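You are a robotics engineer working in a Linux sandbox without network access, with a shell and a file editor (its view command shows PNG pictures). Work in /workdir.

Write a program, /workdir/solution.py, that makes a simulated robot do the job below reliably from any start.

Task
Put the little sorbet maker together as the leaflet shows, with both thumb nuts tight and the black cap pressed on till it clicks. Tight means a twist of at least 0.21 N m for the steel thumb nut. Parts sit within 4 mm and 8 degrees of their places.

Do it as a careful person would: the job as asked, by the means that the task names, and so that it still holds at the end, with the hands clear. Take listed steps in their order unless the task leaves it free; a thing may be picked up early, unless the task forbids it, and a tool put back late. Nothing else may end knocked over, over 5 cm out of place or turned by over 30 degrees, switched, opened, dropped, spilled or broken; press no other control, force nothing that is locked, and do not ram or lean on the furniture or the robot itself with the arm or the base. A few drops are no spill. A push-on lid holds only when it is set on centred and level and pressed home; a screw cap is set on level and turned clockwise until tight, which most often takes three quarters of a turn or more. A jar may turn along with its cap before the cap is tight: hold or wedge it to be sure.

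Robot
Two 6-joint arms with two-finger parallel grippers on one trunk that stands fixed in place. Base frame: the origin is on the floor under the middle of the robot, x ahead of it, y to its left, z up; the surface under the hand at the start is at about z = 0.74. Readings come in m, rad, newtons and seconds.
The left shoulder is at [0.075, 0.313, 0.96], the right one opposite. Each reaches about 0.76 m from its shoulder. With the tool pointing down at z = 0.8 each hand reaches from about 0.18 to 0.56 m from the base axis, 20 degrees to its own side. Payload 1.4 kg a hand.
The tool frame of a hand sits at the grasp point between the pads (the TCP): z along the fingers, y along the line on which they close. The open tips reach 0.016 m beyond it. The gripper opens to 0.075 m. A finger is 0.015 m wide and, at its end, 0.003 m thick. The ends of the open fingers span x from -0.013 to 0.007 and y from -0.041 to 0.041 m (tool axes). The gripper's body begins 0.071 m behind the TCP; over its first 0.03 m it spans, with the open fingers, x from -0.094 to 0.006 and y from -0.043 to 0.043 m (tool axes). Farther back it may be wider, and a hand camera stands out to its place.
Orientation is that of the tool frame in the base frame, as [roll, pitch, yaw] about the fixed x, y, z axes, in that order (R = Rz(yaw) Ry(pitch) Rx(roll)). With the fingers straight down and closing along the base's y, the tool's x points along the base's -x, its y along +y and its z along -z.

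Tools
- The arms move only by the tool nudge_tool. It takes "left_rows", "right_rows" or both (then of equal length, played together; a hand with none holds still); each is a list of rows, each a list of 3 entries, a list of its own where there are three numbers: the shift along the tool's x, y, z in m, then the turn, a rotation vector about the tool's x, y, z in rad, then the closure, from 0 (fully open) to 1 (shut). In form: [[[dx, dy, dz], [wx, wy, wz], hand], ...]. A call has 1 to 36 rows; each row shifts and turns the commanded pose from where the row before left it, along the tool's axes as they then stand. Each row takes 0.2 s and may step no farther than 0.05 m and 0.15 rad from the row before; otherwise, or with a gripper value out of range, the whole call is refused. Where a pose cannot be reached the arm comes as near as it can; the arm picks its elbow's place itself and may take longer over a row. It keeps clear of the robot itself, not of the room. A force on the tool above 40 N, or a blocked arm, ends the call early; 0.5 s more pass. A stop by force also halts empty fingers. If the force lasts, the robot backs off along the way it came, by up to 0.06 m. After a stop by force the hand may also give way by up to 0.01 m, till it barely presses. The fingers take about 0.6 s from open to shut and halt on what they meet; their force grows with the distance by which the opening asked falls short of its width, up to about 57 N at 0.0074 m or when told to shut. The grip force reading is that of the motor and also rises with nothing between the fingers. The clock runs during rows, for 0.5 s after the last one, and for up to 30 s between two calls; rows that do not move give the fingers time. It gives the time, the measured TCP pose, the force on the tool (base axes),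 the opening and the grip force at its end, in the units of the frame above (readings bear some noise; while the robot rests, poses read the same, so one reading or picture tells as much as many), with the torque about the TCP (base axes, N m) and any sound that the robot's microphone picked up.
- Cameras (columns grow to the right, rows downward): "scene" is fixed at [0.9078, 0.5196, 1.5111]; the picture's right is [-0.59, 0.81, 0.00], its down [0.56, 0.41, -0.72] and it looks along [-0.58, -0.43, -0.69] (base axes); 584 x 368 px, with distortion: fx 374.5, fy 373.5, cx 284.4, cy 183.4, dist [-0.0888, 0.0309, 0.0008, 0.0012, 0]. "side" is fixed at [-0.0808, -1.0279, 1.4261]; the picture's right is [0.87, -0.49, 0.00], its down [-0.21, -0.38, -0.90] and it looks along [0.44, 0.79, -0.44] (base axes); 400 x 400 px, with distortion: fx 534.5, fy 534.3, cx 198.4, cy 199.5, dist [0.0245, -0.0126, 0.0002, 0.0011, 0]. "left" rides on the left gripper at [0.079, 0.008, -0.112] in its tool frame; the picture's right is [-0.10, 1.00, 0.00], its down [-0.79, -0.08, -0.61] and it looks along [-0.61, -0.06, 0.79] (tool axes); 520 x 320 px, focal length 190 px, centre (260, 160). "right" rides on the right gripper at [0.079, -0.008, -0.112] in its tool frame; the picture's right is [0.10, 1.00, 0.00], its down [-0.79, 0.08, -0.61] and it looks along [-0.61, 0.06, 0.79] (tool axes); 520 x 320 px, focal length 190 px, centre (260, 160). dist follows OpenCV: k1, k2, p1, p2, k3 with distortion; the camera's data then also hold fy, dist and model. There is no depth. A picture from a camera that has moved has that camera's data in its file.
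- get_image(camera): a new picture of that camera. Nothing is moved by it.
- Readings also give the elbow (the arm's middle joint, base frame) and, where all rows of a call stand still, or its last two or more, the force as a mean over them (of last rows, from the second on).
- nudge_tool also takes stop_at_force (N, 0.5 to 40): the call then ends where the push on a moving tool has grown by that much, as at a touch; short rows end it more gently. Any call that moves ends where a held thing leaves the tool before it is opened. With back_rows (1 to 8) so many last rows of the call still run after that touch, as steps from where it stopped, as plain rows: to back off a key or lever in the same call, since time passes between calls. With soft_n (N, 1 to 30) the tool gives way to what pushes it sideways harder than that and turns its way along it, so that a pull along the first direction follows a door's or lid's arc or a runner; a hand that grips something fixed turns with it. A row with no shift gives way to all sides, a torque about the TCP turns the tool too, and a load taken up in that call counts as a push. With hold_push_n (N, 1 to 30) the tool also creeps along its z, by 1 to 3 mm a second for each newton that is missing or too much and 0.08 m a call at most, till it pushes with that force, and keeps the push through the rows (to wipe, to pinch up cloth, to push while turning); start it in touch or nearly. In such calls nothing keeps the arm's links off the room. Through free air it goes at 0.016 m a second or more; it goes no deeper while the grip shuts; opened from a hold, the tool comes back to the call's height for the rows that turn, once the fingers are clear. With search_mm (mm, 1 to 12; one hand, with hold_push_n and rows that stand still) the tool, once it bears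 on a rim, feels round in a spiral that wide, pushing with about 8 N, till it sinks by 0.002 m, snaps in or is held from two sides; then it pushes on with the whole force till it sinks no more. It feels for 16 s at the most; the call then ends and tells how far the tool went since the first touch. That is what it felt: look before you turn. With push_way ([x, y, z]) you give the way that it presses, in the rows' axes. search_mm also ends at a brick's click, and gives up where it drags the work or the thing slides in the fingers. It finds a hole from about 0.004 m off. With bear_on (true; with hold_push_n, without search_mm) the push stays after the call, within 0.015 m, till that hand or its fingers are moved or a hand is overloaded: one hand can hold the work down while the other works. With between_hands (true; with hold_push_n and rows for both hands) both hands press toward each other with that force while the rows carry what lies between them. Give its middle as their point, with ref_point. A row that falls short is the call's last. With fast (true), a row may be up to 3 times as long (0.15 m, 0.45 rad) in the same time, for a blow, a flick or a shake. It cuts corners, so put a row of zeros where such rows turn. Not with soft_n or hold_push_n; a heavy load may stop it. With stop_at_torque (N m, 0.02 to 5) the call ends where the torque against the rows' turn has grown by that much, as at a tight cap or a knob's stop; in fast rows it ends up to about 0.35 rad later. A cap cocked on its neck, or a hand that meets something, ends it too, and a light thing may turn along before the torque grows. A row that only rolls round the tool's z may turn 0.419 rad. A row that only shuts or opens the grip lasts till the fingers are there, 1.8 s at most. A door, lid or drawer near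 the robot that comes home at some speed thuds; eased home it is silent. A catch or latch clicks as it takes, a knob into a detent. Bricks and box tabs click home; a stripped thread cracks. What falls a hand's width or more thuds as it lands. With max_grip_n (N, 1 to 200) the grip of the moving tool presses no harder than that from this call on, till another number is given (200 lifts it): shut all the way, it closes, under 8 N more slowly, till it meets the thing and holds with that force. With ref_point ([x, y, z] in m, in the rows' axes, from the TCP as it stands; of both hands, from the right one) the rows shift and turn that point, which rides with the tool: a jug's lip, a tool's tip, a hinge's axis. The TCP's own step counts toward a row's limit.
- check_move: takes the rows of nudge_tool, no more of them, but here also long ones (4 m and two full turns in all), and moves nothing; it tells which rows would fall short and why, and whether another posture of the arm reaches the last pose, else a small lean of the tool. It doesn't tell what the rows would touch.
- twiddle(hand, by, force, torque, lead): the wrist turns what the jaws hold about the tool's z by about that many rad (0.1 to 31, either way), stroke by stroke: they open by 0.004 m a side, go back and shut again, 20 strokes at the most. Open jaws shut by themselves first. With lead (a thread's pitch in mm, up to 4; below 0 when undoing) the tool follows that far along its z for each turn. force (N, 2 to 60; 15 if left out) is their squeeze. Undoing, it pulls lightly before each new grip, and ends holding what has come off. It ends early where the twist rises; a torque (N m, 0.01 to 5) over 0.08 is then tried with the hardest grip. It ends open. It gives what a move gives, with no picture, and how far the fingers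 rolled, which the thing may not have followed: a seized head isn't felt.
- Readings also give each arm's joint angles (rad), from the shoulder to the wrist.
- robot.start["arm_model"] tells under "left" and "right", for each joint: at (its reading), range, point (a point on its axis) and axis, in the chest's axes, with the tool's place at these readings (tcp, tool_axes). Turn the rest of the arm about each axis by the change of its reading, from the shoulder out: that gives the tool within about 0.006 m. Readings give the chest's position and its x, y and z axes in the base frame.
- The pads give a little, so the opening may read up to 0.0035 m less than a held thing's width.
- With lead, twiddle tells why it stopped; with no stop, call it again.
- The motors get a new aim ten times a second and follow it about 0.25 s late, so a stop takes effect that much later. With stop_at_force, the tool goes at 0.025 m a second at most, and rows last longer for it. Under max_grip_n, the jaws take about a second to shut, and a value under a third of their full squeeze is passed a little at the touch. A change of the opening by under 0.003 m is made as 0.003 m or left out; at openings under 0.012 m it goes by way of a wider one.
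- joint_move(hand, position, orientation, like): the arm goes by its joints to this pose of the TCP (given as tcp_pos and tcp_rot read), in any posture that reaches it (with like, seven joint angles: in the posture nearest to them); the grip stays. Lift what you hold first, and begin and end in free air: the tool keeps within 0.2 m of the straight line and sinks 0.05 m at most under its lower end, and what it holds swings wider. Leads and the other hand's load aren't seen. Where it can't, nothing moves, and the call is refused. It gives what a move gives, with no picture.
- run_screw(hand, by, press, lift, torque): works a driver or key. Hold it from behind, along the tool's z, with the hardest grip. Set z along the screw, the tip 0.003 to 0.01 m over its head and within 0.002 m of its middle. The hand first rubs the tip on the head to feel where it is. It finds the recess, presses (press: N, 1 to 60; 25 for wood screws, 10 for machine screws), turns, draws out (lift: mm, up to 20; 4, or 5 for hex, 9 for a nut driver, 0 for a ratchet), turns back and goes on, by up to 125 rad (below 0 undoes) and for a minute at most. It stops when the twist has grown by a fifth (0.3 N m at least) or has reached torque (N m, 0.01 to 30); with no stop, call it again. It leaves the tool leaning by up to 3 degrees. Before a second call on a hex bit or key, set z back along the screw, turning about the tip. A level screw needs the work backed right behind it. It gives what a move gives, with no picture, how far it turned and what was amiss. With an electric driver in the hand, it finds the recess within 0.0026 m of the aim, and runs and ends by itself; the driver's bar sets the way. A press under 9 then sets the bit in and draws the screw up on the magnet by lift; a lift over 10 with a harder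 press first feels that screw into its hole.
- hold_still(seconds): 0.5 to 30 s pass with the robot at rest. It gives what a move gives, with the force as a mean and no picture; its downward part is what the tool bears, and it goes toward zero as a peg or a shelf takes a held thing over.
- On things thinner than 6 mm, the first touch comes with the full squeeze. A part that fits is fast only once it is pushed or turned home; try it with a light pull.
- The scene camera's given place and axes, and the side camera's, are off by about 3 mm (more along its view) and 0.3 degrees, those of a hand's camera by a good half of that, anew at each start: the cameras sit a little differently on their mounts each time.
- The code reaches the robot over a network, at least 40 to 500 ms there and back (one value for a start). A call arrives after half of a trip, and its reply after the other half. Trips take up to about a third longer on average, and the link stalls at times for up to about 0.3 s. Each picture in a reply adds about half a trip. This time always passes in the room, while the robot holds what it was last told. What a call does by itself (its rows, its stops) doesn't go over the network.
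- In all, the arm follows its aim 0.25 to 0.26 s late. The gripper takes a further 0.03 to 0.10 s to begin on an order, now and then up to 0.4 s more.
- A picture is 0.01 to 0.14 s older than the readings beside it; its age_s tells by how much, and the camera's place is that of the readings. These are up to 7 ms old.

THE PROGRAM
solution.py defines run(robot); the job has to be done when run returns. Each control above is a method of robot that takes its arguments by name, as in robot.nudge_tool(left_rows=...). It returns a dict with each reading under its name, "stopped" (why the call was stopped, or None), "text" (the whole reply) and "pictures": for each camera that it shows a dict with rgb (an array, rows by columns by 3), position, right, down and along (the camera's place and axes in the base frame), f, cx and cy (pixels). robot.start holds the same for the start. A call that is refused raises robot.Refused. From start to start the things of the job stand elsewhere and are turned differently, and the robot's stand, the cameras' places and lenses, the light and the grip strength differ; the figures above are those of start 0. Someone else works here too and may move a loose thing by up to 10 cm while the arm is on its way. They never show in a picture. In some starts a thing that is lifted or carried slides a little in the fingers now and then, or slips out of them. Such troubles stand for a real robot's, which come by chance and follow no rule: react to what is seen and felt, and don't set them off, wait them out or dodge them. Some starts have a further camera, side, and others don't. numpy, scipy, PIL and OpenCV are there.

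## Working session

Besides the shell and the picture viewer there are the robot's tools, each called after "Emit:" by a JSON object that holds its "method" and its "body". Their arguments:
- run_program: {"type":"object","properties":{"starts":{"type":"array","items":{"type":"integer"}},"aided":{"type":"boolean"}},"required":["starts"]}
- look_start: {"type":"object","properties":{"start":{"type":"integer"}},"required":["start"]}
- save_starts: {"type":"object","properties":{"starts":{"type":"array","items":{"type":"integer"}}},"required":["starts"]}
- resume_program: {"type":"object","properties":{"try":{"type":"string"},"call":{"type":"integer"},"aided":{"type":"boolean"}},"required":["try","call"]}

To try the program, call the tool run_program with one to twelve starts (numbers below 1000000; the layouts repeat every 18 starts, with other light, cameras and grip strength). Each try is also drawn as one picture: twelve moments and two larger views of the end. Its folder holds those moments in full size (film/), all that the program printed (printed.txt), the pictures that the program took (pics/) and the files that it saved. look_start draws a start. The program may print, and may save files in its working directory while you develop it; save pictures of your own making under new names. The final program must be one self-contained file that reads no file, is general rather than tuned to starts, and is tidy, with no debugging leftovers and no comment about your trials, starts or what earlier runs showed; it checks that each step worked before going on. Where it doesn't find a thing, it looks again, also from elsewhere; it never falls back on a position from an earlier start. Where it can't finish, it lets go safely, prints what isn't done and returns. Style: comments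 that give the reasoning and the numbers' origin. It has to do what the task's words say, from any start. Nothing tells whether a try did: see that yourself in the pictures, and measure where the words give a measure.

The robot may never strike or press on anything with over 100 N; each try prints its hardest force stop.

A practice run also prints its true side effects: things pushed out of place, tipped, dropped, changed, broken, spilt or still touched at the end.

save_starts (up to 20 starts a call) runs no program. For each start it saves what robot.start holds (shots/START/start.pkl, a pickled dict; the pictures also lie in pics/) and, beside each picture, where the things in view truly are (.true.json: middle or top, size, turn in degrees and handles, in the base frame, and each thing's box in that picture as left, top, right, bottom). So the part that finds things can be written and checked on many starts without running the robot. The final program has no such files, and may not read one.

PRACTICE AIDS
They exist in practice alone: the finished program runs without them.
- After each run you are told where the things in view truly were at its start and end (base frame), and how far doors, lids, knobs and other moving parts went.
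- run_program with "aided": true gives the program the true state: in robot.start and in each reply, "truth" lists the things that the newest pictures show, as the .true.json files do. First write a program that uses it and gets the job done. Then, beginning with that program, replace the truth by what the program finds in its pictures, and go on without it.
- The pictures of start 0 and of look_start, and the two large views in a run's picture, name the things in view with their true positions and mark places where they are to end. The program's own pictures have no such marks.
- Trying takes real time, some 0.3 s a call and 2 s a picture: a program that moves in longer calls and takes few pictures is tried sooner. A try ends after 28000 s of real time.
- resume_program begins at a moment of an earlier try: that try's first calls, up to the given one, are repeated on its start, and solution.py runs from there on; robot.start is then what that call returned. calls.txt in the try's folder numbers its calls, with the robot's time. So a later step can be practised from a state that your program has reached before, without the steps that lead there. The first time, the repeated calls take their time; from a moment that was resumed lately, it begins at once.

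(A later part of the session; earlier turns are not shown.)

```bash
cd /workdir && cat src/f_parts.py src/g_fit.py src/h_find.py
```

```text
# ----------------------------------------------------------------------------
# The parts, measured (mm) by fitting these shapes to close pictures of them.
# Each has its origin under its axis and z up, as it is to sit in the end.
# ----------------------------------------------------------------------------
TABLE = 0.74
STUD_X, STUD_TOP = 98, 197


def pail_shape():
    pail = Shape("pail", 2.5, folds=2)
    pail.turned([(0, 0), (71, 0), (83, 141), (74, 141), (63, 14), (0, 14)], smooth=[4])
    for radius, z in ((73, 16), (74, 31), (80.5, 106), (81.5, 120)):     # the two hoops
        pail.circle(radius, z)
    pail.turned([(51, 14), (51, 30), (43.3, 30), (43.3, 14)], smooth=[0, 3])    # the ring for the can
    for side in (1, -1):
        pail.box(sorted((80 * side, 113 * side)), 28.5, (159, 172))
        pail.box(sorted((80 * side, 88 * side)), 28, (87, 159))
        pail.turned([(4, 172), (4, STUD_TOP - 0.5), (0, STUD_TOP - 0.5)], at=(STUD_X * side, 0))
    return pail.paint(GREEN, [(x, y, 166) for x in (-106, -87, 87, 106) for y in (-9, 9)])


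def dasher_shape():
    dasher = Shape("dasher", folds=2).turned([(5.9, 6), (5.9, 165), (0, 165)], smooth=[0])
    dasher.box(9, 9, (165, 185)).turned([(3.4, 185), (3.4, 196), (0, 196)])
    dasher.box(73, 6, (0, 6)).box(6, 73, (0, 6))
    for side in (1, -1):
        blade = sorted((24.2 * side, 35.9 * side))
        dasher.box(blade, 6.3, (8, 103)).box(6.3, blade, (8, 67))
    return dasher


def bridge_shape():
    bridge = Shape("bridge", 2, folds=2).box(224, 30, (0, 12))
    for x, radius in ((-STUD_X, 4.9), (0, 7), (STUD_X, 4.9)):
        bridge.circle(radius, 0, (x, 0)).circle(radius, 12, (x, 0))
    return bridge.paint(GREEN, [(x, y, 8) for x in (-80, -55, -25, 25, 55, 80) for y in (-7, 7)])


def crank_shape():
    crank = Shape("crank", 1.2, folds=1).box(24, 24, (0, 18)).box((12, 73.5), 13.7, (11, 17))
    crank.outline(rectangle(10, 10), 0).outline(rectangle(10, 10), 18)
    crank.paint(GREEN, [(-8, 0, 9), (0, 8, 9), (0, -8, 9), (20, 0, 14), (35, 0, 14)])
    crank.paint(RED, [(66, 0, z) for z in (32, 40, 48, 56)])
    return crank.turned([(5.5, 17), (11, 34.5), (11, 57), (6, 66), (0, 66)], at=(66, 0), smooth=[1])


def bench_shape():
    """The fixed board for the small parts, and what stands round it and must be left alone."""
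    bench = Shape("bench", 4, folds=1).box((-160, 30), 250, (0, 8))
    for x, y, top in (((-20, 20), (55, 65), 20), ((-20, 20), (-65, -55), 20), ((-82, -42), (-42, -32), 19)):
        bench.box(x, y, (8, top))
    bench.box((-172, -122), (190, 480), (0, 8)).circle(68, 4, (-27, 256)).edge((67, -270, 0), (67, 150, 0))
    # The other kit's roof, column and small parts, and the other leaflets, which lean toward the robot.
    for x, y, top in (((-97, 43), (186, 326), 36), ((-164, -130), (202, 234), 94), ((-165, -129), (245, 480), 40),
                      ((67, 300), (-750, -272), 268), ((67, 300), (152, 650), 268)):
        bench.slab(x, y, (0, top))
    # Our leaflet leans back.
    bench.block(np.array([(x, y, z) for y in (-272, 152) for x, z in ((67, 0), (255, 268), (300, 268), (300, 0))]) * MM)
    return bench


BENCH, PAIL, DASHER, BRIDGE, CRANK = bench_shape(), pail_shape(), dasher_shape(), bridge_shape(), crank_shape()
BOARD = Shape("board", 2, folds=1).box((-160, 30), 250, (0, 8))
CAN = Shape("can", 2).turned([(0, 0), (42, 0), (42, 135), (40, 135), (40, 4), (0, 4)], smooth=[4])
LID = Shape("lid").turned([(0, 0), (38.5, 0), (38.5, 7), (46, 7), (46, 10.5), (14, 10.5), (14, 27), (6.7, 27),
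                           (6.7, 0)], smooth=[2, 8])
NUT = Shape("nut", 1, folds=6).prism(hexagon(25), 7, 18).turned([(4, 0), (9, 0), (9, 7)]).circle(4, 18)
CAP = Shape("cap", 1).turned([(0, 0), (10.9, 0), (10.9, 16), (0, 20)]).paint(BLACK, grid([5, 5, 0], 5) + [0, 0, 10])


def level_axes(step, end=180):
    angle = np.arange(0, end, step) * DEG
    return np.c_[np.cos(angle), np.sin(angle), 0 * angle]


# The can is wider than the gripper opens, so it is taken by its wall. A higher cost marks a less firm hold.
CAN.pinch((41, 0, 124), EX, 2)
DASHER.pinch((0, 0, 154), level_axes(15), 12)
LID.pinch((0, 0, 20), EX, 28)
BRIDGE.pinch((0, 0, 7), EY, 30).pinch((0, 0, 6), EZ, 12, cost=3)
CRANK.pinch((0, 0, 11), EY, 24).pinch((66, 0, 46), level_axes(15), 22, cost=6).pinch((0, 0, 9), EZ, 18, cost=6)
# On the corners that the pictures show of a nut the fingers close to 25 mm and hold flat; on its sides, only to 28.
NUT.pinch((0, 0, 13), EX, 28.9).pinch((0, 0, 12.5), EY, 28.9, cost=3)
CAP.pinch((0, 0, 10), EX, 22)

# ----------------------------------------------------------------------------
# Fitting shapes to pictures. Most parts are bright steel that mirrors the room,
# so only edges count, whichever side of them is the lighter.
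# ----------------------------------------------------------------------------
def edge_offsets(view, pixels, normals, reach):
    """For each point the likeliest edge across it: its offset (px) and strength (0 to 1)."""
    steps = np.arange(-np.ceil(2.5 * reach + 1.5), np.ceil(2.5 * reach + 1.5) + 0.1, 0.5)
    sideways = np.array([-1.0, 0, 1])[:, None, None, None] * (normals[:, ::-1] * [1, -1])[:, None]
    profile = sample(view.colour, pixels[:, None] + steps[:, None] * normals[:, None] + sideways).mean(0)
    slope, steps = norm(profile[:, 2:] - profile[:, :-2]), steps[2:-2]
    before, middle, after = slope[:, :-2], slope[:, 1:-1], slope[:, 2:]
    strength = middle ** 2 / (middle ** 2 + view.faint ** 2) * ((middle > before) & (middle >= after))
    # A strong edge has a weak halo beside it, which must not be taken for one.
    strength *= np.minimum(1, 2 * middle / (maximum_filter1d(middle, 11, axis=1) + 1e-6)) ** 2
    pick = np.arange(len(pixels)), (strength * np.exp(-0.5 * (steps / reach) ** 2)).argmax(1)
    fine = 0.25 * (after - before)[pick] / np.maximum((2 * middle - before - after)[pick], 1e-6)
    return steps[pick[1]] + np.clip(fine, -0.25, 0.25), strength[pick]


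def edge_equations(views, bodies, others, reach):
    """Normal equations for the poses of the cameras and then of the bodies.

    Each body gets a score (the share of its edges that is seen where it should
    be) and the number of its edge points in sight.
    """
    size = 6 * (len(views) + len(bodies))
    H, g = np.zeros((size, size)), np.zeros(size)
    for i, body in enumerate(bodies, len(views)):
        found = body.seen = 0.0
        for k, view in enumerate(views):
            points, pixels, normals, weights = visible_edges(view, body, [b for b in (*bodies, *others) if b is not body])
            if len(points) == 0:
                continue
            # A view that is only planned has no picture; it is taken to show what it should.
            planned = view.colour is None
            offset, strength = (0 * weights, 0.7) if planned else edge_offsets(view, pixels, normals, reach)
            found += weights @ (strength * np.exp(-0.5 * (offset / 0.7) ** 2))
            body.seen += weights.sum()
            weights = weights * strength / (1 + (offset / reach) ** 2) ** 2 / (0.5 * reach) ** 2
            by_point = (normals[:, None] @ view.by_point(points))[:, 0]
            J = np.c_[-by_point, -np.cross(points - view.camera[:3, 3], by_point),
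                      by_point, np.cross(points - body.position, by_point)]
            index = np.r_[6 * k:6 * k + 6, 6 * i:6 * i + 6]
            H[np.ix_(index, index)] += J.T * weights @ J
            g[index] -= J.T @ (weights * offset)
        body.score = found / (body.seen + 3)
    return H, g


def prior_equations(views, bodies, rests):
    """Normal equations that hold the cameras and the bodies to where they are expected."""
    J, misses = np.eye(6 * (len(views) + len(bodies))), list(rests)
    for i, body in enumerate(bodies, len(views)):
        misses.append(difference(body.pose, body.base.pose @ body.expected if body.base else body.expected))
        if body.base:
            k = len(views) + bodies.index(body.base)
            J[6 * i:6 * i + 6, 6 * k:6 * k + 6] = -carried(body.position - body.base.position)
    weighted = J.T / np.concatenate([item.spread for item in (*views, *bodies)]) ** 2
    return weighted @ J, weighted @ np.concatenate(misses)


def fit(views, bodies, others=(), reaches=(3, 2, 1.5, 1, 1, 0.8), trust=1.0):
    """Move the bodies till their edges, which count by trust, lie on those in the pictures.

    The cameras may give a little too; returns their poses.
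    """
    rests = np.zeros((len(views), 6))
    for reach in reaches:
        (H, g), (stiffness, pull) = edge_equations(views, bodies, others, reach), prior_equations(views, bodies, rests)
        steps = -np.linalg.solve(trust * H + stiffness, trust * g + pull).reshape(-1, 6)
        rests += steps[:len(views)]
        for view, rest in zip(views, rests):
            view.place(view.rest + rest)
        for body, step in zip(bodies, steps[len(views):]):
            body.pose = moved(body.pose, step)
    cameras = [view.camera for view in views]
    for view in views:
        view.place(view.rest)
    return cameras


def edge_field(colour, faint):
    """Edge strength times (cos, sin) of twice the edge normal's angle; clutter averages out in it."""
    gx, gy = (cv2.Sobel(colour, cv2.CV_32F, *order, scale=1 / 8) for order in ((1, 0), (0, 1)))
    xx, yy, xy = (cv2.transform(product, np.ones((1, 3))) for product in (gx * gx, gy * gy, gx * gy))
    return np.dstack([xx - yy, 2 * xy]) / (cv2.dilate(xx + yy, np.ones((3, 3))) + faint ** 2)[..., None]


def doubled(normals):
    return np.c_[normals[:, 0] ** 2 - normals[:, 1] ** 2, 2 * normals[:, 0] * normals[:, 1]]


def search(views, shape, poses, shifts, others=()):
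    """Try each pose with each shift (base axes); returns the best pose and its score."""
    scores = np.zeros((len(poses), len(shifts)))
    for score, pose in zip(scores, poses):
        total = 3.0
        for view in views:
            points, pixels, normals, weights = visible_edges(view, Body(shape, pose), others)
            if len(points) < 5:
                continue
            # Over a small range the outline only moves in the picture, so one map serves all shifts.
            middle = points.mean(0)
            moves = view.project(middle + shifts)[0] - view.project(middle)[0]
            margin = min(int(np.abs(moves).max()) + 2, 60)
            low = np.floor(pixels.min(0)).astype(int)
            template = np.zeros((*(pixels.max(0) - low + 2).astype(int)[::-1], 2), np.float32)
            np.add.at(template, tuple(np.round(pixels - low).astype(int).T[::-1]), weights[:, None] * doubled(normals))
            size = np.array(template.shape[1::-1]) + 2 * margin
            window = cv2.warpAffine(view.field, np.c_[np.eye(2), margin - low], size, flags=cv2.INTER_NEAREST)
            score += sample(cv2.matchTemplate(window, template, cv2.TM_CCORR), moves + margin)
            total += weights.sum()
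        score /= total
    i, k = np.unravel_index(scores.argmax(), scores.shape)
    return shift(shifts[k]) @ poses[i], scores[i, k]


class Plan:
    """The pictures laid over each other on level planes. An edge shows sharply only at its true height."""
    CELL, LAYER = 2 * MM, 3 * MM
    BORDER = 65     # empty cells all round, for shapes that stick out of the plan

    def __init__(self, views, low, high):
        self.views, self.layers = views, {}
        self.low, self.size = np.array(low), np.ceil((np.array(high) - low) / self.CELL).astype(int)

    def layer(self, k):
        """At the height k * LAYER, maps (per cent) of level edges in 4 directions, of upright edges and of the tints.

        An edge that runs square to a map's direction counts below zero in it.
        """
        if k in self.layers:
            return self.layers[k]
        size, corner = self.size, np.r_[self.low, k * self.LAYER]
        total, count = np.zeros((6, *size[::-1]), np.float32), np.zeros(size[::-1], np.float32)
        for view in self.views:
            away = corner - view.camera[:3, 3]
            x, y = np.meshgrid(*(np.float32(away[i] + self.CELL * np.arange(size[i])) for i in (0, 1)), sparse=True)
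            R = view.camera[:3, :3]
            lens = np.array([[view.f, 0, view.centre[0]], [0, view.f, view.centre[1]], [0, 0, 1]])
            warp = lens @ R.T @ np.c_[self.CELL * EX, self.CELL * EY, away]
            colour, tints, clear = (cv2.warpPerspective(image, warp, size, flags=cv2.WARP_INVERSE_MAP | cv2.INTER_LINEAR)
                                    for image in (view.colour, view.tints, view.clear))
            # Steep views from near count most; what lies behind the camera does not count.
            squared, height = x * x + y * y + np.float32(1e-4), float(max(-away[2], 1e-3))
            weight = height / (squared + (height ** 2 + 0.01)) ** 1.5 * (clear > 252)
            weight *= float(R[0, 2]) * x + float(R[1, 2]) * y > 0.03 + height * R[2, 2]
            cos, sin = np.moveaxis(edge_field(colour, view.faint), 2, 0) * weight
            # An upright edge points away from the spot under the camera.
            total[:3] += [cos, sin, ((y * y - x * x) * cos - 2 * x * y * sin) / squared]
            total[3:] += np.moveaxis(tints, 2, 0) * (weight / 255)
            count += weight
        cos, sin, *others = (cv2.GaussianBlur(100 * t / (count + 3), (0, 0), 0.7) for t in total)
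        maps = np.int8(np.round([cos, 0.707 * (cos + sin), sin, 0.707 * (sin - cos), *others]))
        self.layers[k] = np.pad(maps, ((0, 0), (self.BORDER,) * 2, (self.BORDER,) * 2))
        return self.layers[k]

    def scan(self, shape, poses, others, count):
        """Slide the poses (given at x = y = 0) over the plan; returns the likeliest few free places."""
        best, which = np.zeros(self.size[::-1], np.float32), np.zeros(self.size[::-1], int)
        for i, pose in enumerate(poses):
            eye = apply(inv(pose), pose[:3, 3] + [-0.4, 0, 1])
            points, tangents = shape.edges_from(eye)
            keep = ~shape.hides(eye, points)
            points, tangents = points[keep], tangents[keep] @ pose[:3, :3].T
            # Directions 4 to 7 are square to 0 to 3; then come upright edges and the tints.
            steep = np.abs(tangents[:, 2]) > 0.8
            maps = np.where(steep, 8, np.round(np.arctan2(tangents[:, 0], -tangents[:, 1]) / np.pi * 8).astype(int) % 8)
            # Signs of each kind must show, or any straight line on the table would pass for a part.
            kinds = [(points[own], maps[own], own.mean() ** 0.5)
                     for own in (steep, ~steep & ((maps + 2) % 8 < 4), ~steep & ((maps + 2) % 8 >= 4)) if own.any()]
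            kinds += [(spots, np.full(len(spots), 9 + tint), 0.4) for tint, spots in shape.spots.items()]
            score = 0
            for points, maps, weight in kinds:
                picks = np.unique(np.linspace(0, len(points) - 1, 60).astype(int))
                cells = np.round(apply(pose, points[picks]) / [self.CELL, self.CELL, self.LAYER]).astype(int)
                total = np.zeros(self.size[::-1], np.int16)
                for (x, y, k), m in zip(cells + [self.BORDER, self.BORDER, 0], maps[picks]):
                    window = self.layer(k)[m - 4 * (m >= 4), y:y + self.size[1], x:x + self.size[0]]
                    (np.subtract if 4 <= m < 8 else np.add)(total, window, out=total)
                score = score + weight * cv2.log(np.maximum(total, 0) / np.float32(100 * len(picks)) + np.float32(0.03))
            score = np.exp(score / sum(weight for *_, weight in kinds))
            which[score > best] = i
            best = np.maximum(best, score)
        y, x = np.nonzero(best == cv2.dilate(best, np.ones((9, 9))))
        places = (shift(*(self.low + self.CELL * np.array([x[k], y[k]])), 0) @ poses[which[y[k], x[k]]]
                  for k in np.argsort(-best[y, x])[:500])
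        return list(itertools.islice((pose for pose in places if has_room(shape, pose, others)), count))


def has_room(shape, pose, others):
    """Whether a shape's middle keeps out of the other things."""
    middle = apply(pose, shape.points.mean(0, keepdims=True))
    return all(other.shape.distance(apply(inv(other.pose), middle))[0] > 2 * MM for other in others)


def tinted(views, body):
    """How well the tint that shows least is seen where the body should have it (0 to 1)."""
    shares = [1.0]
    for tint, spots in body.shape.spots.items():
        pixels = [view.project(apply(body.pose, spots))[0] for view in views]
        clear = np.array([sample(view.clear, p) for view, p in zip(views, pixels)]) / 255
        seen = np.array([sample(view.tints, p)[:, tint] for view, p in zip(views, pixels)]) / 255
        shares.append((clear * seen).sum() / (clear.sum() + 0.1))
    return min(shares)


def best_views(views, body, others, count):
    """The views that show most of a body."""
    shown = [visible_edges(view, body, others)[3].sum() for view in views]
    return [views[k] for k in np.argsort(shown)[::-1][:count] if shown[k] > 3]


def refine(views, shape, pose, others, reach=0.006, turn=0.0):
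    """The body that fits best within about reach (m) and turn (rad) of pose."""
    views = best_views(views, Body(shape, pose), others, 7)
    middle = shift(shape.middle)
    turns = grid([turn, turn, turn * (shape.folds > 0)], max(turn, 1e-3))
    poses = [pose @ moved(middle, np.r_[0, 0, 0, t]) @ inv(middle) for t in turns]
    pose, _ = search(views, shape, poses, grid([reach] * 3, max(reach / 8, MM)), others)
    body = Body(shape, pose, [0.004] * 3 + [0.1] * 3)
    fit(views, [body], others)
    return body


# ----------------------------------------------------------------------------
# Finding a part anywhere on the table.
# ----------------------------------------------------------------------------
def resting(shape, step, leans, floors):
    """Poses in all headings (step in degrees), for each lean (pitch, roll) and floor (mm over the table)."""
    poses = []
    for pitch, roll in leans:
        lean = spin(1, pitch * DEG) @ spin(0, roll * DEG)
        lean = shift(-apply(lean, shape.middle)) @ lean
        folds = (shape.folds or 360) if pitch == roll == 0 else 1
        poses += [upright([0, 0, TABLE + floor * MM - apply(lean, shape.points)[:, 2].min()], yaw * DEG) @ lean
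                  for floor in floors for yaw in np.arange(0, 360 / folds, step)]
    return poses


def likely_poses(shape):
    """The usual poses of a shape, then the rarer ones. Small parts may lie on the board (8 mm) or lean on a rib."""
    tipped = [(30, 0), (60, 0), (0, 60), (90, 0), (0, 90), (120, 0), (180, 0)]
    if shape is BENCH:
        return [[upright([0, 0, TABLE], yaw * DEG) @ shift(-BOARD.middle * [1, 1, 0]) for yaw in range(-3, 4)]]
    if shape is PAIL:
        return [resting(shape, 3, [(0, 0)], [0])]
    if shape is BRIDGE:
        return [resting(shape, 2, [(0, 0)], [0, 8, 20]) + resting(shape, 2, [(0, 22)], [8]),
                resting(shape, 2, [(0, 22), (3, 0), (0, 90)], [0, 12])]
    if shape is CRANK:
        return [resting(shape, 5, [(8, 0), (16, 0)], [0, 8]) + resting(shape, 5, [(0.1, 0)], [8]), resting(shape, 5, [(0, 88), (0, -88), (-40, 180)], [0, 8])]
    if shape in (NUT, CAP):
        return [resting(shape, 12, [(0, 0)], [0, 8]), resting(shape, 18, tipped, [0, 8])]
    return [resting(shape, 6, [(0, 0)], [0]), resting(shape, 4, [(0, 180)] + [(0, roll) for roll in (90, 80)], [0])]


def merit(views, body, others):
    """How well a fitted body explains the pictures; one that floats or is sunk in the table is no find."""
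    floor = apply(body.pose, body.shape.points)[:, 2].min() - TABLE
    if body.shape in (BENCH, PAIL, CAN, LID, DASHER):
        floor /= 5      # these are found before the table's height is known well
    highest = 0.022 if body.shape in (BRIDGE, CRANK) else 0.011
    misplaced = max(-0.002 - floor, floor - highest, 0) / 0.004
    tint = tinted(best_views(views, body, others, 7), body)
    return body.score * min(1, 0.3 + tint) * np.exp(-misplaced ** 2)


# Over 18 layouts, true finds had a merit above this and false ones one below it.
SURE = {BENCH: 0.48, PAIL: 0.5, CAN: 0.46, DASHER: 0.5, LID: 0.65, BRIDGE: 0.68, CRANK: 0.55, NUT: 0.61, CAP: 0.58}


def find(plan, shape, others):
    """The body of this shape that the plan's pictures show best, with its merit as its score."""
    def tried(pose, turn):
        body = refine(plan.views, shape, pose, others, turn=turn)
        body.score = merit(plan.views, body, others) * has_room(shape, body.pose, others)
        return body

    best = Body(shape, None)
    for poses in likely_poses(shape):
        places = plan.scan(BOARD if shape is BENCH else shape, poses, others, 2 if shape is PAIL else 6)
        found = [tried(pose, 0.0) for pose in places]
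        found.sort(key=lambda body: -body.score)
        if found and found[0].score < SURE[shape] + 0.05 and shape not in (BENCH, PAIL):
            found += [tried(body.pose, 0.2) for body in found[:2]]
        best = max([best, *found], key=lambda body: body.score)
        if best.score > SURE[shape]:
            break
    return best
```

```bash
cd /workdir && cat src/h_plan.py src/i_grasp.py src/j_scene.py
```

```text
# ----------------------------------------------------------------------------
# Keeping clear of things. The arm is a set of balls: rows of x, y, z, radius.
# ----------------------------------------------------------------------------
FAR = 0.04          # clearance beyond this is not told apart
# The trunk's beam, its mast and the two arms' feet, as check_move shows them, with 8 mm to spare.
TRUNK = Shape("trunk").slab((-300, 158), (-545, 545), (0, 860)).slab((-200, -10), (-85, 85), (0, 2000))
for _y in (-300, 300):
    TRUNK.slab((0, 116), (_y - 56, _y + 56), (800, 1008))
WRIST_MOTOR = np.outer([0.035, 0.064], EZ)     # the motor of the wrist's yaw stands out along its axis
OTHER_ARM_GAP = 0.04    # the robot stops an arm that comes this near the other


def hand_balls(opening):
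    """The fingers as points, then the gripper's body, its motor and the camera on its rod (tool frame)."""
    balls = []
    for z in np.r_[16, 11, 6, 0, -7:-70:-10.3] * MM:
        x0, x1, thick = (np.interp(-z, -FINGER[:, 0], FINGER[:, k]) for k in (1, 2, 3))
        # Far from the tips an error in the hand's lean tells more, so they get some room.
        balls += [[x, side * (opening / 2 + y), z, max(-0.06 * z, 0)] for side in (1, -1) for y in (0, thick)
                  for x in np.linspace(x0, x1, 2 + int((x1 - x0) / 0.016))]
    balls += [[x, y, -0.087, 0.023] for x in np.linspace(-0.078, -0.006, 4) for y in (-0.028, 0, 0.028)]
    balls += [[-0.044, 0, z, 0.038] for z in (-0.115, -0.14, -0.166)]
    balls += [[x, 0, -0.125, 0.014] for x in (0, 0.02, 0.04, 0.06)] + [[0.084, 0, -0.12, 0.026]]
    return np.array(balls)


def link_centres(frames, first, count):
    """Points along the link that starts at a joint."""
    share = np.linspace(0, 1, count)[:, None]
    return frames[..., first, None, :3, 3] * (1 - share) + frames[..., first + 1, None, :3, 3] * share


def arm_balls(frames, hand):
    """Centres and radii of the hand's balls and then of the wrist's, the forearm's and the upper arm's."""
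    links = [apply(frames[..., 4, :, :], WRIST_MOTOR), link_centres(frames, 3, 3), link_centres(frames, 2, 8),
             link_centres(frames, 1, 8)]
    return np.concatenate([apply(frames[..., 6, :, :], hand[:, :3])] + links, -2), np.r_[hand[:, 3], [0.042] * 21]


def gap_to(bodies, centres, radii, table=True):
    """The least gap between balls (..., n, 3) and bodies or the table."""
    gaps = np.minimum(centres[..., 2] - TABLE * table - radii, FAR)
    reach = np.broadcast_to(radii, gaps.shape)
    for body in bodies:
        back = inv(body.pose)
        own = (centres.reshape(-1, 3) @ back[:3, :3].T + back[:3, 3]).reshape(centres.shape)
        near = np.maximum(body.shape.low - own, own - body.shape.high).max(-1) < reach + FAR
        if near.any():
            gaps[near] = np.minimum(gaps[near], body.shape.distance(own[near]) - reach[near])
    return gaps.min(-1)


class Room:
    """The space that one arm has, among some bodies and the other arm in some postures."""

    def __init__(self, arm, bodies, opening, carried=None, other=None):
        self.arm, self.bodies = arm, bodies
        self.hand = hand_balls(opening)
        if carried is not None:
            self.hand = np.vstack([np.c_[carried, np.zeros(len(carried))], self.hand])
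        self.other = other

    def gap(self, q):
        """Clearance (m) of each posture in q; below zero where it collides."""
        q = np.atleast_2d(q)
        centres, radii = arm_balls(self.arm.true_frames(q, 0.0), self.hand)
        gaps = gap_to(self.bodies, centres[:, :-8], (radii + 0.005 * (radii > 0.01))[:-8])
        # The robot judges its own body by its readings.
        frames = joint_frames(self.arm.side, q)
        centres = arm_balls(frames, self.hand)[0]
        gaps = np.minimum(gaps, gap_to([Body(TRUNK, np.eye(4))], centres[:, :-8], radii[:-8]) + 0.008)
        # Only the hand's outlying parts can meet the own arm.
        tips = np.linalg.norm(self.hand[:, :3] - [-0.044, 0, -0.166], axis=1) > 0.11
        some = np.flatnonzero(tips)[::-3]
        own = norm(centres[:, some, None] - centres[:, None, -16:]) - radii[some, None] - radii[-16:]
        gaps = np.minimum(gaps, own.min((1, 2)))
        if self.other is not None:
            some = np.flatnonzero((radii > 0.01) | (np.arange(len(radii)) % 8 == 0))
            low, high = centres.min((0, 1)) - 0.15, centres.max((0, 1)) + 0.15
            for centre, radius in zip(*self.other):
                if np.all((centre > low) & (centre < high)):
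                    apart = (norm(centres[:, some] - centre) - radii[some]).min(1) - radius
                    gaps = np.minimum(gaps, apart - OTHER_ARM_GAP + 0.005)
        return gaps

    def route(self, start, goal, rng, wanted=0.018):
        """Joint corners of a clear way, by two random trees grown toward each other."""
        ends = np.array([start, goal])
        end_gaps = self.gap(ends)

        def clear(a, b):
            # Near a tight start or goal the way may be as tight as they are.
            path = np.linspace(a, b, 2 + int(np.abs(b - a).max() / 0.025))
            needed = (end_gaps - 0.002 + 0.03 * np.abs(path[:, None] - ends).max(2)).min(1)
            return np.all(self.gap(path) >= np.minimum(needed, wanted))

        if clear(start, goal):
            return [goal]
        trees = [[[start]], [[goal]]]   # each node is kept as the way that leads to it
        for attempt in range(1500):
            mine, theirs = trees[attempt % 2], trees[1 - attempt % 2]
            sample_q = np.clip(start + rng.random() * (goal - start) + rng.normal(0, 0.45, 6), Q_MIN + 0.1, Q_MAX - 0.1)
            way = min(mine, key=lambda w: norm(w[-1] - sample_q))
            q = way[-1] + (sample_q - way[-1]) * min(1, rng.uniform(0.15, 0.7) / norm(sample_q - way[-1]))
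            if not clear(way[-1], q):
                continue
            mine.append(way + [q])
            rest = min(theirs, key=lambda w: norm(w[-1] - q))
            if clear(q, rest[-1]):
                corners = mine[-1] + rest[::-1] if attempt % 2 == 0 else rest + mine[-1][::-1]
                short = [0]
                while short[-1] < len(corners) - 1:
                    short.append(next(k for k in range(len(corners) - 1, short[-1], -1)
                                      if k == short[-1] + 1 or clear(corners[short[-1]], corners[k])))
                return [corners[k] for k in short[1:]]
        raise Trouble("no clear way was found")


# ----------------------------------------------------------------------------
# Choosing how to take a part, so that the same hold also lets it be set down.
# ----------------------------------------------------------------------------
# The fingers open by this much more than the part is wide; the second is for tight places, at a cost.
SLACKS = ((0.016, 0.0), (0.009, 2.0))


def symmetries(shape):
    return spin(2, np.arange(shape.folds or 24) * 2 * np.pi / (shape.folds or 24))


@functools.cache
def holds(shape):
    """For each pinch: its width, the hand's poses in the part's frame, and their costs."""
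    found = []
    for centre, axis, width, cost in shape.pinches:
        across = EZ if abs(axis[2]) < 0.5 else EX
        frames = [make_pose(centre, np.c_[np.cross(y, across), y, across]) for y in (axis, -axis)]
        # The finger narrows to its tip, so the deeper the part sits the better; its middle is at x = -2.5 mm.
        leans, depths = (a.ravel() for a in np.meshgrid(np.arange(0, 360, 6) * DEG, np.arange(1, 14, 3) * MM))
        hands = np.concatenate([frame @ spin(1, leans) @ shift(np.c_[0 * depths + 2.5 * MM, 0 * depths, -depths])
                                for frame in frames])
        costs = cost + np.tile(depths / 0.008, 2) ** 2
        # Nothing but the pads may touch the part; inside the can they do so with their edges.
        balls, aloft = hand_balls(width + (0.016 if shape is CAN else 0.006)), shift(0, 0, 1)
        free = gap_to([Body(shape, aloft)], apply(aloft @ hands, balls[:, :3]), balls[:, 3]) > 0.002
        found.append((width, hands[free], costs[free]))
    return found


def way_in(hands):
    """The direction from which open fingers come: as upright as it can be along the pads."""
    y = hands[..., :3, 1]
    return unit(EZ - y * y[..., 2:])


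def stance_cost(room, hands, lifts):
    """How awkward it is to have the hand at each pose, and lifted from it by each of lifts; inf if it cannot be."""
    costs = np.where((hands[:, 2, 2] < -0.1) & (np.abs(hands[:, 2, 1]) < 0.6), 3 * hands[:, 2, 1] ** 2, np.inf)
    postures = []
    for lift in [np.zeros((len(hands), 3)), *lifts]:
        fine = np.flatnonzero(np.isfinite(costs))
        q = np.zeros((len(hands), 6))
        if len(fine):
            q[fine] = room.arm.solve(shift(np.broadcast_to(lift, (len(hands), 3))[fine]) @ hands[fine])
        spare = joint_room(q)
        costs += np.where(spare > 0.05, (0.1 / np.maximum(spare, 0.05)) ** 2, np.inf) / (1 + len(lifts))
        postures.append(q)
    for q, least in zip(postures, [1.5 * MM] + [4 * MM] * len(lifts)):
        fine = np.flatnonzero(np.isfinite(costs))
        for part in np.array_split(fine, len(fine) // 300 + 1) if len(fine) else ():
            gaps = room.gap(q[part])
            costs[part] += np.where(gaps > least, (2 * least / np.maximum(gaps, least)) ** 2, np.inf)
    return costs


class Move:
    """One way to carry a part: the arm, its opening, the hand's pose in the part's frame, and where the part goes."""

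    def __init__(self, cost, arm=None, width=None, opening=None, hand=None, goal=None, stroke=0.0):
        self.cost, self.arm, self.width, self.opening, self.hand, self.goal = cost, arm, width, opening, hand, goal
        self.stroke = stroke    # how far the hand can turn the part clockwise from its goal


def hover_height(body, hands):
    """How far to lift the hand till its fingers are 20 mm clear of the part."""
    return np.maximum(apply(body.pose, body.shape.points)[:, 2].max() - hands[..., 2, 3], 0) + 0.036


def stroke_costs(costs):
    """From the costs of all headings, those of the best clockwise stroke from each, and its length.

    A stroke is a whole number of a nut's flats; short ones cost more, as more of them are needed.
    """
    flats = np.arange(1, 4)
    strokes = [np.mean([np.roll(costs, k, 1) for k in range(n * costs.shape[1] // 6 + 1)], 0) + 6 / n for n in flats]
    return np.min(strokes, 0), 60 * DEG * flats[np.argmin(strokes, 0)]


def plan_move(arms, room_for, body, goals, rise, screw=False):
    """The least awkward move of body to one of the goals, which it has to reach from rise (m) above."""
    best, turns = Move(np.inf), symmetries(body.shape)
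    for (slack, tight), (width, hands, costs), arm in itertools.product(SLACKS, holds(body.shape), arms):
        hands, costs = hands[costs + tight < best.cost], costs[costs + tight < best.cost] + tight
        if len(hands) == 0:
            continue
        room = room_for(arm, width + slack, without=[body])
        taking = (body.pose @ turns @ hands[:, None]).reshape(-1, 4, 4)
        taking = stance_cost(room, taking, [way_in(taking) * hover_height(body, taking)[:, None]]).reshape(len(hands), -1)
        fine = costs + taking.min(1) < best.cost
        if not fine.any():
            continue
        hands, costs, taking = hands[fine], costs[fine], taking[fine]
        setting = stance_cost(room, (goals @ hands[:, None]).reshape(-1, 4, 4), [rise * EZ]).reshape(len(hands), -1)
        setting, strokes = stroke_costs(setting) if screw else (setting, np.zeros(setting.shape))
        costs = costs + taking.min(1) + setting.min(1)
        k = costs.argmin()
        if costs[k] < best.cost:
            turn, goal = turns[taking[k].argmin()], setting[k].argmin()
            best = Move(costs[k], arm, width, width + slack, turn @ hands[k], goals[goal] @ inv(turn), strokes[k, goal])
    return best


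def resting_pose(shape):
    """How a shape stands on the table at x = y = 0; the crank's arm sinks till its end touches."""
    lean = spin(1, (9 if shape is CRANK else 0) * DEG)
    return shift(0, 0, TABLE - apply(lean, shape.points)[:, 2].min()) @ lean


def free_spots(shape, bench, others):
    """Lists of poses in which shape can be set down on the table, one list for each of a few handy spots."""
    # The table's near edge is 0.25 m before the bench's origin.
    edge = max(bench.position[0] - 0.235, 0.17)
    places = grid([0.1, 0.45, 0], 0.025) + [edge + 0.13, 0, 0]
    handy = norm(np.c_[places[:, 0] - 0.34, 0.5 * (np.abs(places[:, 1]) - 0.15)])
    turns = spin(2, np.arange(24) * 15 * DEG) @ shift(-shape.middle * [1, 1, 0]) @ resting_pose(shape)
    skin, taken = shape.skin(), []
    for place in places[np.argsort(handy)]:
        if all(norm(place - old) > 0.07 for old in taken):
            poses = shift(place) @ turns
            points = apply(poses, skin)
            free = (gap_to(others, points, 0.0, table=False) > 0.03) & (points[..., 0].min(1) > edge)
            if free.any():
                taken.append(place)
                yield poses[free]


# ----------------------------------------------------------------------------
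# The scene: moving about in it, looking at it and keeping track of its things.
# ----------------------------------------------------------------------------
# Postures of the left arm (the right one mirrors them). The survey's were picked so that their pictures cover
# the table and together pin down the arm's errors; the hand stays above everything that can stand there.
MIRROR = {"left": np.ones(6), "right": np.array([-1, 1, 1, 1, -1, -1])}
PARK = np.array([0.95, -0.15, 0.1, 1.2, 0.0, 0.0])
SURVEY = np.array([[-0.05, 0.08, 0.03, 1.38, -0.26, 0.05], [-0.44, 0.17, 0.22, 1.28, 0.86, 0.44],
                   [-0.60, 0.31, 0.04, 1.35, 0.68, 1.42], [-0.55, 0.59, -0.57, 0.98, -0.44, 1.59],
                   [-0.27, -0.47, 0.69, 0.72, 0.39, 1.47], [-0.24, -0.79, 0.28, 1.32, -0.11, 1.43],
                   [-0.18, -0.59, 0.72, 0.73, -0.01, -0.35], [-0.86, 0.73, -0.97, 1.37, 0.21, 0.02],
                   [-0.81, 0.50, -0.44, 1.25, 0.03, -0.63], [-0.76, 0.32, -0.21, 1.28, -0.11, -1.09],
                   [-0.30, -0.14, 0.82, -0.17, -0.79, -1.19], [0.82, 0.38, -0.07, 1.38, -0.67, -1.46]])
# Before anything is found: as high as the tallest part, and as the leaflets beyond x = 0.52 m.
UNSEEN = Body(Shape("unseen").slab((180, 900), (-800, 800), (700, 945)).slab((520, 900), (-800, 800), (700, 1010)),
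              np.eye(4))


# The part of the table on which things may lie (x, y).
AREA = np.array([0.19, -0.6]), np.array([0.66, 0.6])
# A part that seems to lean by less than this (degrees) stands upright; small parts' fits are the least sure.
LEAST_LEAN = {PAIL: 5, CAN: 5, DASHER: 5, LID: 5, BRIDGE: 2, NUT: 8, CAP: 10}


def arm_as_body(arm):
    """What an arm hides from the other hand's camera."""
    frames, cube = arm.frames, grid([1, 1, 1], 1)
    shape = Shape("arm").slab((-82, -6), (-36, 36), (-210, -105)).slab((-6, 108), (-24, 24), (-146, -96))
    for corners in gripper_corners(arm.opening):
        shape.block((corners[:, None] + 1.5 * MM * cube).reshape(-1, 3))
    joints = np.vstack([frames[2:5, :3, 3], apply(frames[4], WRIST_MOTOR[1])])
    for link in itertools.pairwise(apply(inv(frames[6]), joints)):
        shape.block((np.array(link)[:, None] + 0.033 * cube).reshape(-1, 3))
    return Body(shape, frames[6])


def set_upright(body):
    if tilt(body.pose) < LEAST_LEAN.get(body.shape, 0) * DEG:
        middle = shift(body.shape.middle)
        body.pose = upright((body.pose @ middle)[:3, 3], heading(body.pose)) @ inv(middle)


class Scene:
    def __init__(self, robot):
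        self.robot = robot
        self.arms = [Arm(robot, side) for side in SHOULDER]
        self.rng = np.random.default_rng(0)
        self.things = []
        self.assembled = []         # the pail and what is in it or on it
        self.hazards = [UNSEEN]     # where something may stand that has not been found
        self.last_view = {}

    def other(self, arm):
        return self.arms[arm is self.arms[0]]

    def but(self, *bodies):
        for arm in self.arms:
            if arm.held:
                arm.held.pose = arm.pose @ arm.grip
        return [body for body in self.things if body not in bodies]

    def room(self, arm, opening=None, without=(), postures=()):
        """The space for arm with the fingers at opening; the other arm may also take these postures."""
        other = self.other(arm)
        centres, radii = arm_balls(joint_frames(other.side, np.array([other.q, *postures])), hand_balls(other.opening))
        big = radii > 0.01
        return Room(arm, self.but(arm.held, *without) + self.hazards, arm.opening if opening is None else opening,
                    apply(arm.grip, arm.held.shape.skin()) if arm.held else None,
                    (centres[:, big].reshape(-1, 3), np.tile(radii[big], len(centres))))

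    def travel(self, arm, q):
        """Go to a posture by a clear way."""
        if not joint_room(q) > 0:
            raise Trouble(f"the {arm.side} arm cannot reach where it has to go")
        for attempt in range(3):
            if arm.astray:
                arm.resync()
            stopped = arm.glide(self.room(arm).route(arm.goal, q, self.rng))
            if not stopped and np.abs(arm.goal - arm.q).max() < 0.06:
                arm.learn(0.4)
                return
            print('TRAVEL', stopped, arm.goal - arm.q, arm.reply['text'][:300])
            arm.lose_track()
            if arm.held:
                break
        raise Trouble(f"the {arm.side} arm did not get where it was sent ({stopped})")

    def park(self, arm):
        if np.abs(arm.goal - PARK * MIRROR[arm.side]).max() > 0.01:
            self.travel(arm, PARK * MIRROR[arm.side])

    def look(self, arm):
        view = self.last_view[arm] = View(arm, self.robot.get_image(camera=arm.side)["pictures"][arm.side])
        view.blockers = [arm_as_body(self.other(arm))]
        arm.q = view.q
        return view

    def lookouts(self, arm, centre, room, far=0.36, count=80):
        """Views that the arm's camera could have of centre, from postures drawn at random."""
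        # The wrist is bent no farther than in the survey, where the calibration holds.
        q = self.rng.uniform([-1.5, -1.0, -1.0, -0.4, -1.0, -1.7], [1.5, 1.3, 1.2, 1.42, 1.0, 1.7], (60000, 6))
        x, y, z = apply(inv(forward(arm.side, q) @ arm.mount()), centre[None])[:, 0].T
        # The gripper covers the picture's lower middle.
        q = q[(z > 0.13) & (z < far) & (np.abs(x) < 0.6 * z) & (y < -0.1 * z) & (y > -0.6 * z)][:500]
        views = []
        for posture in q[room.gap(q) > 0.02][:count] if len(q) else ():
            view = copy.copy(self.last_view[arm])
            view.q, view.blockers, view.colour = posture, [arm_as_body(self.other(arm))], None
            view.place(np.zeros(6))
            views.append(view)
        return views

    def look_over(self, low, high, count, views=()):
        """Take count more pictures of a part of the table, each of what the others have shown least."""
        middle = np.r_[(low + high) / 2, TABLE + 0.012]
        cells = middle + grid(np.r_[(high - low) / 2, 0], max(0.02, (high - low).max() / 30))

        def shown(view):
            away = view.camera[:3, 3] - cells
            return in_sight(view, cells, self.things) * np.sqrt(np.abs(unit(away)[:, 2])) * np.minimum(0.25 / norm(away), 1) ** 2

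        taken, sight = [], 0.15 + sum(shown(view) for view in views) + np.zeros(len(cells))
        options = [view for arm in self.arms for centre in cells[self.rng.choice(len(cells), 3)]
                   for view in self.lookouts(arm, centre, self.room(arm), count=25)]
        gains = [shown(view) for view in options]
        for _ in range(min(count, len(options))):
            # Pictures from nearly the same place add little.
            fresh = [min([1] + [norm(view.camera[:3, 3] - old.camera[:3, 3]) / 0.12 for old in taken]) for view in options]
            k = np.argmax(np.log1p(gains / sight).sum(1) * fresh)
            sight += gains[k]
            taken.append(options[k])
        new = []
        for arm in self.arms:
            for view in sorted((view for view in taken if view.arm is arm), key=lambda view: view.q[5]):
                self.park(self.other(arm))
                self.travel(arm, view.q)
                new.append(self.look(arm))
        return new

    def shift_with(self, body, pose):
        """Give body a new pose; the pail takes all that is in it along."""
        change = pose @ inv(body.pose)
        for each in self.assembled if body.shape is PAIL else [body]:
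            each.pose = change @ each.pose

    def locate(self, body):
        """Find a thing anew: where it was, then round there, then all over the table."""
        group = self.assembled if body.shape is PAIL else [body]
        others, centre, views = self.but(*group), body.position[:2], []
        # Till it is found, the arms keep above all places that it may have been moved to.
        size = (0.1 + norm(body.shape.high[:2] - body.shape.low[:2]) / 2) / MM
        height = max(each.shape.high[2] + (each.position[2] - body.position[2]) for each in group) / MM
        self.hazards = [Body(Shape("hazard").slab((-size, size), (-size, size), (0, height)), shift(*centre, TABLE))]
        try:
            for reach, count in ((0.12, 4), (0.16, 4), (1.0, 12), (1.0, 12)):
                low, high = np.maximum(centre - reach, AREA[0]), np.minimum(centre + reach, AREA[1])
                views += self.look_over(low, high, count, views)
                found = refine(views, body.shape, body.pose, others, 0.012, 0.15)
                if found.score * min(1, 0.3 + tinted(views, found)) < SURE[body.shape]:
                    found = find(Plan(views, low, high), body.shape, others)
                print('  locate', body.shape.name, reach, None if found.pose is None else fmt(difference(found.pose, body.pose)), found.score)
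                if found.score > SURE[body.shape]:
                    set_upright(found)
                    twins = found.pose @ symmetries(body.shape)
                    self.shift_with(body, min(twins, key=lambda T: norm(difference(T, body.pose)[3:])))
                    body.score = found.score
                    return
        finally:
            self.hazards = []
        raise Trouble(f"the {body.shape.name} is nowhere to be seen")

    def survey(self):
        """Calibrate the arms and find the bench and all the parts."""
        for arm in self.arms:
            if arm.pose[2, 3] < 0.99:
                arm.follow(arm.straight(shift(0, 0, 1.0 - arm.pose[2, 3]) @ arm.target))
        for arm in self.arms:
            self.park(arm)
        views = []
        for arm in self.arms:
            for q in SURVEY:
                self.travel(arm, q * MIRROR[arm.side])
                views.append(self.look(arm))
            self.park(arm)
        tracks = calibrate(self.arms, views)
        plan, found = Plan(views, *AREA), []
        for shape in (BENCH, PAIL, CAN, LID, DASHER):
            found.append(find(plan, shape, found))
        level(self.arms, views, tracks, found)
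        self.things, self.hazards, self.assembled = found, [], [found[1]]
        plan = Plan(views, *AREA)
        for shape in (BRIDGE, CRANK, CAP, NUT, NUT):
            self.things.append(find(plan, shape, self.things))
        for body in self.things:
            set_upright(body)
            print(body.shape.name, body.position.round(4), round(heading(body.pose) / DEG), round(tilt(body.pose) / DEG), round(body.score, 2))
```

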